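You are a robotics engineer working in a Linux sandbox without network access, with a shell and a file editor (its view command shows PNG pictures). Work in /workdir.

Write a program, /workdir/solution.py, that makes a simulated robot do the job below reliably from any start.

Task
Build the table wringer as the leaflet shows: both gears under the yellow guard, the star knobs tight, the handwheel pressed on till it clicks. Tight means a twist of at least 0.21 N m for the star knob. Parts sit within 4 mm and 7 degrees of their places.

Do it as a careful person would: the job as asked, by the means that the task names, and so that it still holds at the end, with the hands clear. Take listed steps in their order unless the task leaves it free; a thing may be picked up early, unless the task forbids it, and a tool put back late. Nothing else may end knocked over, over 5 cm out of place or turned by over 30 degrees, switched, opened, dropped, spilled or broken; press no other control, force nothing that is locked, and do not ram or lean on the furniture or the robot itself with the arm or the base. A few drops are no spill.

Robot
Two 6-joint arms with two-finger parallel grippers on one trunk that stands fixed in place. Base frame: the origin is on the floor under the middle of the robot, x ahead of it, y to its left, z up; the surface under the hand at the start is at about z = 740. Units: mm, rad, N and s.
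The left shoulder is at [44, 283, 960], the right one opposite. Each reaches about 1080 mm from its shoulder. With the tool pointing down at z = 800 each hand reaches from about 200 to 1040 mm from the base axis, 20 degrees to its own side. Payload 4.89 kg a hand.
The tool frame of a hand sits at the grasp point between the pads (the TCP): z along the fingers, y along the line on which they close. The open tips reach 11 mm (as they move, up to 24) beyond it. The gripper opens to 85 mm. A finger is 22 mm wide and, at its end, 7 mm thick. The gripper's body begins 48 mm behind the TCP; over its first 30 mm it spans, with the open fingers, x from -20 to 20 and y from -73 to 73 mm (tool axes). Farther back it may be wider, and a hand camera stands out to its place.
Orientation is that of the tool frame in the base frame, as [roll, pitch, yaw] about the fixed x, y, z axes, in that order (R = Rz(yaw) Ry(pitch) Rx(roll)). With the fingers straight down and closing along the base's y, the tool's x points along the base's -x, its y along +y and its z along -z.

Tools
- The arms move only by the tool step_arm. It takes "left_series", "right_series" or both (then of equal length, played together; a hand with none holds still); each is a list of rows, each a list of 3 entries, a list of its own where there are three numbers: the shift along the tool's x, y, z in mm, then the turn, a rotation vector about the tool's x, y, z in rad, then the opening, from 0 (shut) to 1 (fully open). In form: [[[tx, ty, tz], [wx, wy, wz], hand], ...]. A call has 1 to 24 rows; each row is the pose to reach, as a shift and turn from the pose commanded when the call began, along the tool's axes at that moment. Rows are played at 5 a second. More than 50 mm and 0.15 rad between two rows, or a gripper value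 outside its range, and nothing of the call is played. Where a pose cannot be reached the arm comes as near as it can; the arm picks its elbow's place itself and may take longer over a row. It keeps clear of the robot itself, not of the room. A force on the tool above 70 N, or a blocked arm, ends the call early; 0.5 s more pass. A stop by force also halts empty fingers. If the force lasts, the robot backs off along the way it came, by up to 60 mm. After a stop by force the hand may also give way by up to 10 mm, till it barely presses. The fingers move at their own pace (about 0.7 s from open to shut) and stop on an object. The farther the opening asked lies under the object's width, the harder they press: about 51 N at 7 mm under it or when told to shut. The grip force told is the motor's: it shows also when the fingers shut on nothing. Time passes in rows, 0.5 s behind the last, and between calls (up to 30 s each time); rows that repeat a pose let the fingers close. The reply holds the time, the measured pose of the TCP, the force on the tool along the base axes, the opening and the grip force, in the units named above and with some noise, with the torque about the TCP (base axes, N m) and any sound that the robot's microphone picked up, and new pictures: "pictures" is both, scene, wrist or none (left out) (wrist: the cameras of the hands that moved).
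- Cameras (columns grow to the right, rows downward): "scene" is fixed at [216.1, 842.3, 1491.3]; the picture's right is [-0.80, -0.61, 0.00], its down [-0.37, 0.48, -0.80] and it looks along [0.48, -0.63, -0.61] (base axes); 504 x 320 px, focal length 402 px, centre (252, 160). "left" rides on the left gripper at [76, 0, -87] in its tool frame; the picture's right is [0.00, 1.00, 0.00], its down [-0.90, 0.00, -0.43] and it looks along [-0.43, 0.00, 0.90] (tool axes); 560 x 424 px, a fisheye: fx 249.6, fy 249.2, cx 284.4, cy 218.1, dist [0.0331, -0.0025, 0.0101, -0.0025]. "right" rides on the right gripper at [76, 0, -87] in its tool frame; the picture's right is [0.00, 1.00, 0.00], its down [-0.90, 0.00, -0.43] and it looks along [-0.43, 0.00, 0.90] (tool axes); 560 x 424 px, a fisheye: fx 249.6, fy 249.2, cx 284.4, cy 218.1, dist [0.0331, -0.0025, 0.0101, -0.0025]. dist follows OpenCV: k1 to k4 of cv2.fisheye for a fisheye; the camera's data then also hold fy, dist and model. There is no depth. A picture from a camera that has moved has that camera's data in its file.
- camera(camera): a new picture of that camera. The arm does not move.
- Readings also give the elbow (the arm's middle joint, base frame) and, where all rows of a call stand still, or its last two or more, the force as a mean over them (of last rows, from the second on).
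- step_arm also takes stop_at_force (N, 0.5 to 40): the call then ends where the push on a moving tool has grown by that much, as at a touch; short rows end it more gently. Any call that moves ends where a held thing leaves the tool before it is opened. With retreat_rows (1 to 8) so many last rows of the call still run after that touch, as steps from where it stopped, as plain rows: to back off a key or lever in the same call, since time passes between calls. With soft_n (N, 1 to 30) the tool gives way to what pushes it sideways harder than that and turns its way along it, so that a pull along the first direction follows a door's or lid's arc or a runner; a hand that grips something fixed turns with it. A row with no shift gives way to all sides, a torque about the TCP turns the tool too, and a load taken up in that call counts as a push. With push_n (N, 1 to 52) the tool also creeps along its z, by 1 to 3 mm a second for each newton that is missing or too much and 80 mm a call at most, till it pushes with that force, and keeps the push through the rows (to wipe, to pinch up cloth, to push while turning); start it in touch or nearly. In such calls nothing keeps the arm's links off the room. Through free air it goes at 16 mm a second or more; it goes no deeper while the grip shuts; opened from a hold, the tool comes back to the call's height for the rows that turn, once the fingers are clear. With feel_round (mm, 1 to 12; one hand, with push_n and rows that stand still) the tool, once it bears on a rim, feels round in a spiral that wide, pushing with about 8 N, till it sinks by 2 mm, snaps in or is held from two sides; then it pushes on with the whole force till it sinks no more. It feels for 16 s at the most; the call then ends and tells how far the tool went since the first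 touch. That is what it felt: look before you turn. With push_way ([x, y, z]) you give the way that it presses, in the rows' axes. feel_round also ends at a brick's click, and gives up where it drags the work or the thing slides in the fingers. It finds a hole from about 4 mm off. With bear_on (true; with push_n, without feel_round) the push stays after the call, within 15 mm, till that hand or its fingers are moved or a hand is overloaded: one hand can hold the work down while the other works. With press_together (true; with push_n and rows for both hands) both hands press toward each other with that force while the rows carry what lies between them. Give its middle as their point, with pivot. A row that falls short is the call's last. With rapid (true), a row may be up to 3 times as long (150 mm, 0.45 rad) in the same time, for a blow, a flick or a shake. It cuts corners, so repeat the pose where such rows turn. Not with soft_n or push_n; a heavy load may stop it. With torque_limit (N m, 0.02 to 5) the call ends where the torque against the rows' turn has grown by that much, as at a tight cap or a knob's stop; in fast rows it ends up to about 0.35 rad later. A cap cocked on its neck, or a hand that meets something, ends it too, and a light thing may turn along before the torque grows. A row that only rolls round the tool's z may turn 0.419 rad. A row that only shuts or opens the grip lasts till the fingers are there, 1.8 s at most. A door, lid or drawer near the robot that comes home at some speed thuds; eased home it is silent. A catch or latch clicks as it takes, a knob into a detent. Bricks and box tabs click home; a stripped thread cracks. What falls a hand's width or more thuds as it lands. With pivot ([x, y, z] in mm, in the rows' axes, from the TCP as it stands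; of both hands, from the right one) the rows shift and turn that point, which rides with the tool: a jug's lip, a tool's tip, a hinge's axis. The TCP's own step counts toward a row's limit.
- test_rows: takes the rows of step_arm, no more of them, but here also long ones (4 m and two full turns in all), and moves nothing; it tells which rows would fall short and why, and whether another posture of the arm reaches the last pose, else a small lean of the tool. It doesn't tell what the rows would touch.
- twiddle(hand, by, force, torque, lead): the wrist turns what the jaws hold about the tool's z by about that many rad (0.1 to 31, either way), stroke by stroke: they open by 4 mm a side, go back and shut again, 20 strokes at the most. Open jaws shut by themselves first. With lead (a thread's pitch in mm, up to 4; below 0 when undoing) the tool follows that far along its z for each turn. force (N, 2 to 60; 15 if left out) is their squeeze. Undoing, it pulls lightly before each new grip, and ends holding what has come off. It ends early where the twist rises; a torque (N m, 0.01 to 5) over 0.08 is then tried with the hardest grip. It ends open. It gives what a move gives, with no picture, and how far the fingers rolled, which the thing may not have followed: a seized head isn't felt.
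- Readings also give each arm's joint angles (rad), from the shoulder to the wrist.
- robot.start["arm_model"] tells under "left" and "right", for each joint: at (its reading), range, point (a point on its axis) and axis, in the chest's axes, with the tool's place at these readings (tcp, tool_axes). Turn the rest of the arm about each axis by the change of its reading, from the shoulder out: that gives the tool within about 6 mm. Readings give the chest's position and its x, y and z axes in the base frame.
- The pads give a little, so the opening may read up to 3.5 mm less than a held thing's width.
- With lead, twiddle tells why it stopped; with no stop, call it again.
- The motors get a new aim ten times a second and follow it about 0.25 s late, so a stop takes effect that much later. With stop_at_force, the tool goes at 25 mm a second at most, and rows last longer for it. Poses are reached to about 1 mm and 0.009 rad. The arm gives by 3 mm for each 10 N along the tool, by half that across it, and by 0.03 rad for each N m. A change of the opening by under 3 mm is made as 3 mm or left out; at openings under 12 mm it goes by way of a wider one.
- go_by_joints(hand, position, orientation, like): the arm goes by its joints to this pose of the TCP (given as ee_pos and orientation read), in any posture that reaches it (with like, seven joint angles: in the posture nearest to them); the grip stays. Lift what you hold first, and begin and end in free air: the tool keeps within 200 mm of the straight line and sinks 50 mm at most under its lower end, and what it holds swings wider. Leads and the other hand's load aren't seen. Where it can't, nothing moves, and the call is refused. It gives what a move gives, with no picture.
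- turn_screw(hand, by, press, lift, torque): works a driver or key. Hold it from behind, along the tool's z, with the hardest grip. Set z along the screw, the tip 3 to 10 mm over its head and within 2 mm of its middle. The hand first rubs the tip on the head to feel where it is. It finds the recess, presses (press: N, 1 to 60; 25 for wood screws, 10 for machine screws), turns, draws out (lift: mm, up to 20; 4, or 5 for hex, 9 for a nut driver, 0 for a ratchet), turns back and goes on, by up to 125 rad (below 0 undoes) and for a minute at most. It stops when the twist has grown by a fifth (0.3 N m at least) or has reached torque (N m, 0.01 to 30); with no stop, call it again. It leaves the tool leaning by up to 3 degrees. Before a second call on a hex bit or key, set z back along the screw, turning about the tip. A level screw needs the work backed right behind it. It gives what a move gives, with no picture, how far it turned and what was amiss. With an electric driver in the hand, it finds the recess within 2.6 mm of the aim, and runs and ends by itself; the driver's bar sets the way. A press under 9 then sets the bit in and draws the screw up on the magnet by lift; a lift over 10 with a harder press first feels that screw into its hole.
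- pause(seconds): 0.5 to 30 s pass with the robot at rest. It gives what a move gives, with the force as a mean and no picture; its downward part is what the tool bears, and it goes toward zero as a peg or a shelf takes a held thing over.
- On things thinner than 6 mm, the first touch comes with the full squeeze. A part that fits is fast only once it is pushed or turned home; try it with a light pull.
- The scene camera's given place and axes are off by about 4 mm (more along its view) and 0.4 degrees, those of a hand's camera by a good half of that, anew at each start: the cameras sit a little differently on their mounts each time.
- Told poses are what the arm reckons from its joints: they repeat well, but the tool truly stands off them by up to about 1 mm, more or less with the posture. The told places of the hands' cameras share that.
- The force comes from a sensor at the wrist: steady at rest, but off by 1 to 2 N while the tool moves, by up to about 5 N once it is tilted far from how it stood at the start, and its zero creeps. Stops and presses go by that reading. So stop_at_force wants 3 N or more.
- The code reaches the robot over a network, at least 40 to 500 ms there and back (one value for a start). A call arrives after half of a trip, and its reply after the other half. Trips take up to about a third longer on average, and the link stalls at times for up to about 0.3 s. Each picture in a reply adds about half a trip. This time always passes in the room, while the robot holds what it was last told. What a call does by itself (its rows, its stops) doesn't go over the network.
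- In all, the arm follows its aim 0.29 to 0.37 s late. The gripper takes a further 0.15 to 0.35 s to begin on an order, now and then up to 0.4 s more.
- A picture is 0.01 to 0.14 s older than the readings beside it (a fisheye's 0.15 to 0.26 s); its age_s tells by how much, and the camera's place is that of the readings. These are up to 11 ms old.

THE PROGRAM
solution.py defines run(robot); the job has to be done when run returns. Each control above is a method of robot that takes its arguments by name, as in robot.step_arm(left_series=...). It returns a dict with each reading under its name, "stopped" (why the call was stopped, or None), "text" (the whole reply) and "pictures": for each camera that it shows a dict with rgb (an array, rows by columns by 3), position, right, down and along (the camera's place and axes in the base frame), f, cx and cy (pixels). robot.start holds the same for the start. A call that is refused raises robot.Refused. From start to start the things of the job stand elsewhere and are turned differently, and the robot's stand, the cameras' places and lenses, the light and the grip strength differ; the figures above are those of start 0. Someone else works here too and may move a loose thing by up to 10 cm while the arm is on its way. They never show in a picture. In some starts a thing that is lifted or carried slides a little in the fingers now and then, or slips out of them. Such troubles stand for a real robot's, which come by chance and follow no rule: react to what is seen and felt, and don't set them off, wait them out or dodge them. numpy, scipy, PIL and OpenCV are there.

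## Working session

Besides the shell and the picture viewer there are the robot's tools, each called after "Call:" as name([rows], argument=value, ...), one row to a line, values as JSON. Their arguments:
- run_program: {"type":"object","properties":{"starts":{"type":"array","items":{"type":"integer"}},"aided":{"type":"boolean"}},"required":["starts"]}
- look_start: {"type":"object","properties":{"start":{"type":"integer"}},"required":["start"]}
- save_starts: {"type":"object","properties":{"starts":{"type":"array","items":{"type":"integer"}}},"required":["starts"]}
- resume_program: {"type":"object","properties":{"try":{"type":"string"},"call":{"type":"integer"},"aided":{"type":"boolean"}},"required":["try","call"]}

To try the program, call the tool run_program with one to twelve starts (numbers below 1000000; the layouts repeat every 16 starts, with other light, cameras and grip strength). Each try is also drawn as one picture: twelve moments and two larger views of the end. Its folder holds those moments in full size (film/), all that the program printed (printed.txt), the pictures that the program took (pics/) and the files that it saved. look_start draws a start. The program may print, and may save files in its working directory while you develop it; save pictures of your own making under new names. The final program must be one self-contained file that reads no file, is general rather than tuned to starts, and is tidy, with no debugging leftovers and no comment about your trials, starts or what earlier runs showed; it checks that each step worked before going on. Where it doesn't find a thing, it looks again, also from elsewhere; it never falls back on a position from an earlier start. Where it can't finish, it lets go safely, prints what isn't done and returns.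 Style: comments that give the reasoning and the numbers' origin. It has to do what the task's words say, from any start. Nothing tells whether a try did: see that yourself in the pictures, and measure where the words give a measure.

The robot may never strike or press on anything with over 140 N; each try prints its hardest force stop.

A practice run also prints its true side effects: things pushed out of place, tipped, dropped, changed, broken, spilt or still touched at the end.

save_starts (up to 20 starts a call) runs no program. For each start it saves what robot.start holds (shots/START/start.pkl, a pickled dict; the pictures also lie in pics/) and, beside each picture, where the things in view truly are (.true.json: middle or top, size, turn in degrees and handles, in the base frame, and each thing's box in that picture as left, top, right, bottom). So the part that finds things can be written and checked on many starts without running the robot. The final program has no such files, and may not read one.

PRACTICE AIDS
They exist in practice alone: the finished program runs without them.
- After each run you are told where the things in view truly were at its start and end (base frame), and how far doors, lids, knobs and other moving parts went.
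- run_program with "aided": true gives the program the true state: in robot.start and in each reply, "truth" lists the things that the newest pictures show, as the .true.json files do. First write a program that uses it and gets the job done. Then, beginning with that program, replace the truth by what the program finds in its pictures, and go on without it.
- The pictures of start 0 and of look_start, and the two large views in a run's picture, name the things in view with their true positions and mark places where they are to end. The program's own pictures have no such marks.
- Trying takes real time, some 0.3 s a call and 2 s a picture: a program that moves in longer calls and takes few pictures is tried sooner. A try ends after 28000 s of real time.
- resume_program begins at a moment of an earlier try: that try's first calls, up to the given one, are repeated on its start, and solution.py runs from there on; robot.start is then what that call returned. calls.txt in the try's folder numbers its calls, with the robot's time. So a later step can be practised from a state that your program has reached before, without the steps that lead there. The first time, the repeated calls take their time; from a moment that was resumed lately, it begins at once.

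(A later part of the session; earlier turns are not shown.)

Call:
run_program(starts=[64,65,66,67], aided=true)

```text
start 64: the program ran to its end; ended at 807 s after 305 calls; force stops 0; side effects: none; picture: runs/039_start64/film.png
truly, at the start (base frame, mm): wringer frame middle [876.0, 39.0, 827.0], turned -100.0 degrees; drip pan middle [845.0, 375.0, 748.0], turned 0.0 degrees; bronze bearing block middle [936.0, 238.0, 750.0], turned -153.0 degrees; black pressure block middle [608.0, -162.0, 754.0], turned -177.0 degrees; red spring middle [883.0, 270.0, 750.0], turned 54.0 degrees; bronze bearing block middle [650.0, 353.0, 750.0], turned -89.0 degrees; black pressure block middle [654.0, -281.0, 754.0], turned -84.0 degrees; red spring middle [682.0, 399.0, 750.0], turned 148.0 degrees; cream roller middle [701.0, 6.0, 766.0], turned 1.0 degrees; blue roller middle [637.0, 19.0, 766.0], turned 1.0 degrees; feed board middle [885.0, -272.0, 756.0], turned 13.0 degrees; feed board middle [906.0, -360.0, 756.0], turned 13.0 degrees; yellow gear guard middle [1034.0, 342.0, 784.0], turned -46.0 degrees; top bar middle [814.0, 554.0, 746.0], turned 109.0 degrees; star knob middle [648.0, 205.0, 749.0], turned -12.0 degrees; star knob middle [814.0, 261.0, 749.0], turned 115.0 degrees
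truly, at the end (base frame, mm): wringer frame middle [831.0, 40.0, 827.0], turned -91.0 degrees; drip pan middle [829.0, 326.0, 748.0], turned 14.0 degrees; bronze bearing block middle [828.0, -90.0, 786.0], turned -90.0 degrees; black pressure block middle [608.0, -162.0, 754.0], turned -177.0 degrees; red spring middle [883.0, 270.0, 750.0], turned 54.0 degrees; bronze bearing block middle [833.0, 140.0, 786.0], turned -91.0 degrees; black pressure block middle [654.0, -281.0, 754.0], turned -84.0 degrees; red spring middle [682.0, 399.0, 750.0], turned 148.0 degrees; cream roller middle [701.0, 6.0, 766.0], turned 1.0 degrees; blue roller middle [637.0, 19.0, 766.0], turned 1.0 degrees; feed board middle [885.0, -272.0, 756.0], turned 13.0 degrees; feed board middle [906.0, -360.0, 756.0], turned 13.0 degrees; yellow gear guard middle [1034.0, 342.0, 784.0], turned -46.0 degrees; top bar middle [814.0, 554.0, 746.0], turned 109.0 degrees; star knob middle [648.0, 205.0, 749.0], turned -12.0 degrees; star knob middle [814.0, 261.0, 749.0], turned 115.0 degrees
Trouble: dropped on purpose
Trouble: the bronze block slipped out of the hand
Trouble: dropped on purpose
Trouble: list index out of range
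Trouble: list index out of range
Trouble: list index out of range
Trouble: list index out of range
Trouble: list index out of range
Not done: drip pan call 303
jobs done 4 of 19

start 65: the program ran to its end; ended at 1177 s after 463 calls; force stops 0; side effects: none; picture: runs/039_start65/film.png
truly, at the start (base frame, mm): wringer frame middle [947.0, 87.0, 827.0], turned -84.0 degrees; drip pan middle [911.0, 349.0, 748.0], turned -2.0 degrees; bronze bearing block middle [858.0, 614.0, 750.0], turned 127.0 degrees; black pressure block middle [738.0, -425.0, 754.0], turned -90.0 degrees; red spring middle [884.0, 274.0, 750.0], turned 158.0 degrees; bronze bearing block middle [682.0, 223.0, 750.0], turned -94.0 degrees; black pressure block middle [870.0, -148.0, 754.0], turned -165.0 degrees; red spring middle [801.0, 285.0, 750.0], turned -180.0 degrees; cream roller middle [796.0, 14.0, 766.0], turned 5.0 degrees; blue roller middle [731.0, 23.0, 766.0], turned 5.0 degrees; feed board middle [1024.0, -293.0, 756.0], turned -35.0 degrees; feed board middle [972.0, -367.0, 756.0], turned -35.0 degrees; yellow gear guard middle [782.0, 209.0, 784.0], turned 115.0 degrees; top bar middle [956.0, 475.0, 746.0], turned 6.0 degrees; star knob middle [737.0, 307.0, 749.0], turned 77.0 degrees; star knob middle [778.0, 480.0, 749.0], turned -175.0 degrees
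truly, at the end (base frame, mm): wringer frame middle [909.0, 89.0, 827.0], turned -84.0 degrees; drip pan middle [749.0, 266.0, 759.0], turned 56.0 degrees; bronze bearing block middle [923.0, -40.0, 786.0], turned -83.0 degrees; black pressure block middle [738.0, -425.0, 754.0], turned -90.0 degrees; red spring middle [884.0, 274.0, 750.0], turned 158.0 degrees; bronze bearing block middle [898.0, 188.0, 786.0], turned -84.0 degrees; black pressure block middle [870.0, -148.0, 754.0], turned -165.0 degrees; red spring middle [799.0, 287.0, 750.0], turned 179.0 degrees; cream roller middle [797.0, 14.0, 766.0], turned -175.0 degrees; blue roller middle [731.0, 22.0, 766.0], turned 5.0 degrees; feed board middle [1024.0, -293.0, 756.0], turned -35.0 degrees; feed board middle [972.0, -367.0, 756.0], turned -35.0 degrees; yellow gear guard middle [689.0, 361.0, 784.0], turned 150.0 degrees; top bar middle [956.0, 475.0, 746.0], turned 6.0 degrees; star knob middle [728.0, 314.0, 749.0], turned 75.0 degrees; star knob middle [778.0, 480.0, 749.0], turned -175.0 degrees
Trouble: dropped on purpose
Trouble: dropped on purpose
Trouble: dropped on purpose
Trouble: the star knob was not found again
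Trouble: list index out of range
Trouble: the star knob was not found again
Trouble: list index out of range
Trouble: list index out of range
Trouble: list index out of range
Trouble: list index out of range
Not done: drip pan call 462
jobs done 4 of 19

start 66: the program ran to its end; ended at 442 s after 183 calls; force stops 0; side effects: none; picture: runs/039_start66/film.png
truly, at the start (base frame, mm): wringer frame middle [860.0, -75.0, 827.0], turned 85.0 degrees; drip pan middle [969.0, 273.0, 748.0], turned 159.0 degrees; bronze bearing block middle [775.0, 238.0, 750.0], turned 34.0 degrees; black pressure block middle [810.0, -477.0, 754.0], turned -162.0 degrees; red spring middle [648.0, 188.0, 750.0], turned -172.0 degrees; bronze bearing block middle [1042.0, 161.0, 750.0], turned -121.0 degrees; black pressure block middle [749.0, -344.0, 754.0], turned -146.0 degrees; red spring middle [725.0, 234.0, 750.0], turned -38.0 degrees; cream roller middle [717.0, -6.0, 766.0], turned 5.0 degrees; blue roller middle [652.0, 1.0, 766.0], turned 5.0 degrees; feed board middle [896.0, -314.0, 756.0], turned -3.0 degrees; feed board middle [892.0, -404.0, 756.0], turned -3.0 degrees; yellow gear guard middle [712.0, 309.0, 784.0], turned 24.0 degrees; top bar middle [935.0, 474.0, 746.0], turned 0.0 degrees; star knob middle [800.0, 310.0, 749.0], turned 77.0 degrees; star knob middle [655.0, 384.0, 749.0], turned -43.0 degrees
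truly, at the end (base frame, mm): wringer frame middle [838.0, 38.0, 827.0], turned 88.0 degrees; drip pan middle [969.0, 273.0, 748.0], turned 159.0 degrees; bronze bearing block middle [834.0, -62.0, 786.0], turned -92.0 degrees; black pressure block middle [810.0, -477.0, 754.0], turned -162.0 degrees; red spring middle [648.0, 188.0, 750.0], turned -172.0 degrees; bronze bearing block middle [1123.0, 189.0, 750.0], turned -111.0 degrees; black pressure block middle [749.0, -344.0, 754.0], turned -146.0 degrees; red spring middle [725.0, 234.0, 750.0], turned -38.0 degrees; cream roller middle [717.0, -6.0, 766.0], turned 5.0 degrees; blue roller middle [652.0, 1.0, 766.0], turned 5.0 degrees; feed board middle [896.0, -314.0, 756.0], turned -3.0 degrees; feed board middle [892.0, -404.0, 756.0], turned -3.0 degrees; yellow gear guard middle [712.0, 309.0, 784.0], turned 24.0 degrees; top bar middle [935.0, 474.0, 746.0], turned 0.0 degrees; star knob middle [800.0, 310.0, 749.0], turned 77.0 degrees; star knob middle [655.0, 384.0, 749.0], turned -43.0 degrees
Trouble: the fingers missed the bronze block
Trouble: no grip brings a bronze block to its place
Trouble: no grip brings a bronze block to its place
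Trouble: no grip brings a bronze block to its place
Trouble: no grip brings a bronze block to its place
Trouble: no grip brings a bronze block to its place
Trouble: no grip brings a bronze block to its place
Not done: bronze block call 182
jobs done 3 of 19

start 67: the program ran to its end; ended at 746 s after 280 calls; force stops 0; side effects: none; picture: runs/039_start67/film.png
truly, at the start (base frame, mm): wringer frame middle [923.0, 6.0, 827.0], turned -107.0 degrees; drip pan middle [1007.0, 275.0, 748.0], turned 177.0 degrees; bronze bearing block middle [654.0, 156.0, 750.0], turned 164.0 degrees; black pressure block middle [958.0, -236.0, 754.0], turned -141.0 degrees; red spring middle [709.0, 497.0, 750.0], turned 7.0 degrees; bronze bearing block middle [653.0, 348.0, 750.0], turned -42.0 degrees; black pressure block middle [635.0, -380.0, 754.0], turned 153.0 degrees; red spring middle [716.0, 262.0, 750.0], turned -119.0 degrees; cream roller middle [726.0, -39.0, 766.0], turned -1.0 degrees; blue roller middle [662.0, -24.0, 766.0], turned -1.0 degrees; feed board middle [773.0, -365.0, 756.0], turned 27.0 degrees; feed board middle [813.0, -445.0, 756.0], turned 27.0 degrees; yellow gear guard middle [860.0, 215.0, 784.0], turned -137.0 degrees; top bar middle [908.0, 398.0, 746.0], turned 2.0 degrees; star knob middle [725.0, 435.0, 749.0], turned -20.0 degrees; star knob middle [855.0, 543.0, 749.0], turned 5.0 degrees
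truly, at the end (base frame, mm): wringer frame middle [853.0, 15.0, 827.0], turned -91.0 degrees; drip pan middle [982.0, 245.0, 748.0], turned 147.0 degrees; bronze bearing block middle [855.0, 115.0, 786.0], turned 88.0 degrees; red spring middle [709.0, 497.0, 750.0], turned 7.0 degrees; bronze bearing block middle [849.0, -115.0, 786.0], turned 88.0 degrees; black pressure block middle [635.0, -380.0, 754.0], turned 153.0 degrees; red spring middle [638.0, 243.0, 750.0], turned 2.0 degrees; cream roller middle [726.0, -39.0, 766.0], turned -1.0 degrees; blue roller middle [662.0, -24.0, 766.0], turned -1.0 degrees; feed board middle [773.0, -365.0, 756.0], turned 27.0 degrees; feed board middle [813.0, -445.0, 756.0], turned 27.0 degrees; yellow gear guard middle [860.0, 215.0, 784.0], turned -137.0 degrees; top bar middle [908.0, 398.0, 746.0], turned 2.0 degrees; star knob middle [725.0, 435.0, 749.0], turned -20.0 degrees; star knob middle [855.0, 543.0, 749.0], turned 5.0 degrees; red handwheel middle [679.0, -248.0, 793.0], turned -178.0 degrees
Trouble: dropped on purpose
Trouble: dropped on purpose
Trouble: dropped on purpose
Trouble: list index out of range
Trouble: list index out of range
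Trouble: list index out of range
Trouble: list index out of range
Trouble: list index out of range
Not done: drip pan call 279
jobs done 4 of 19
```

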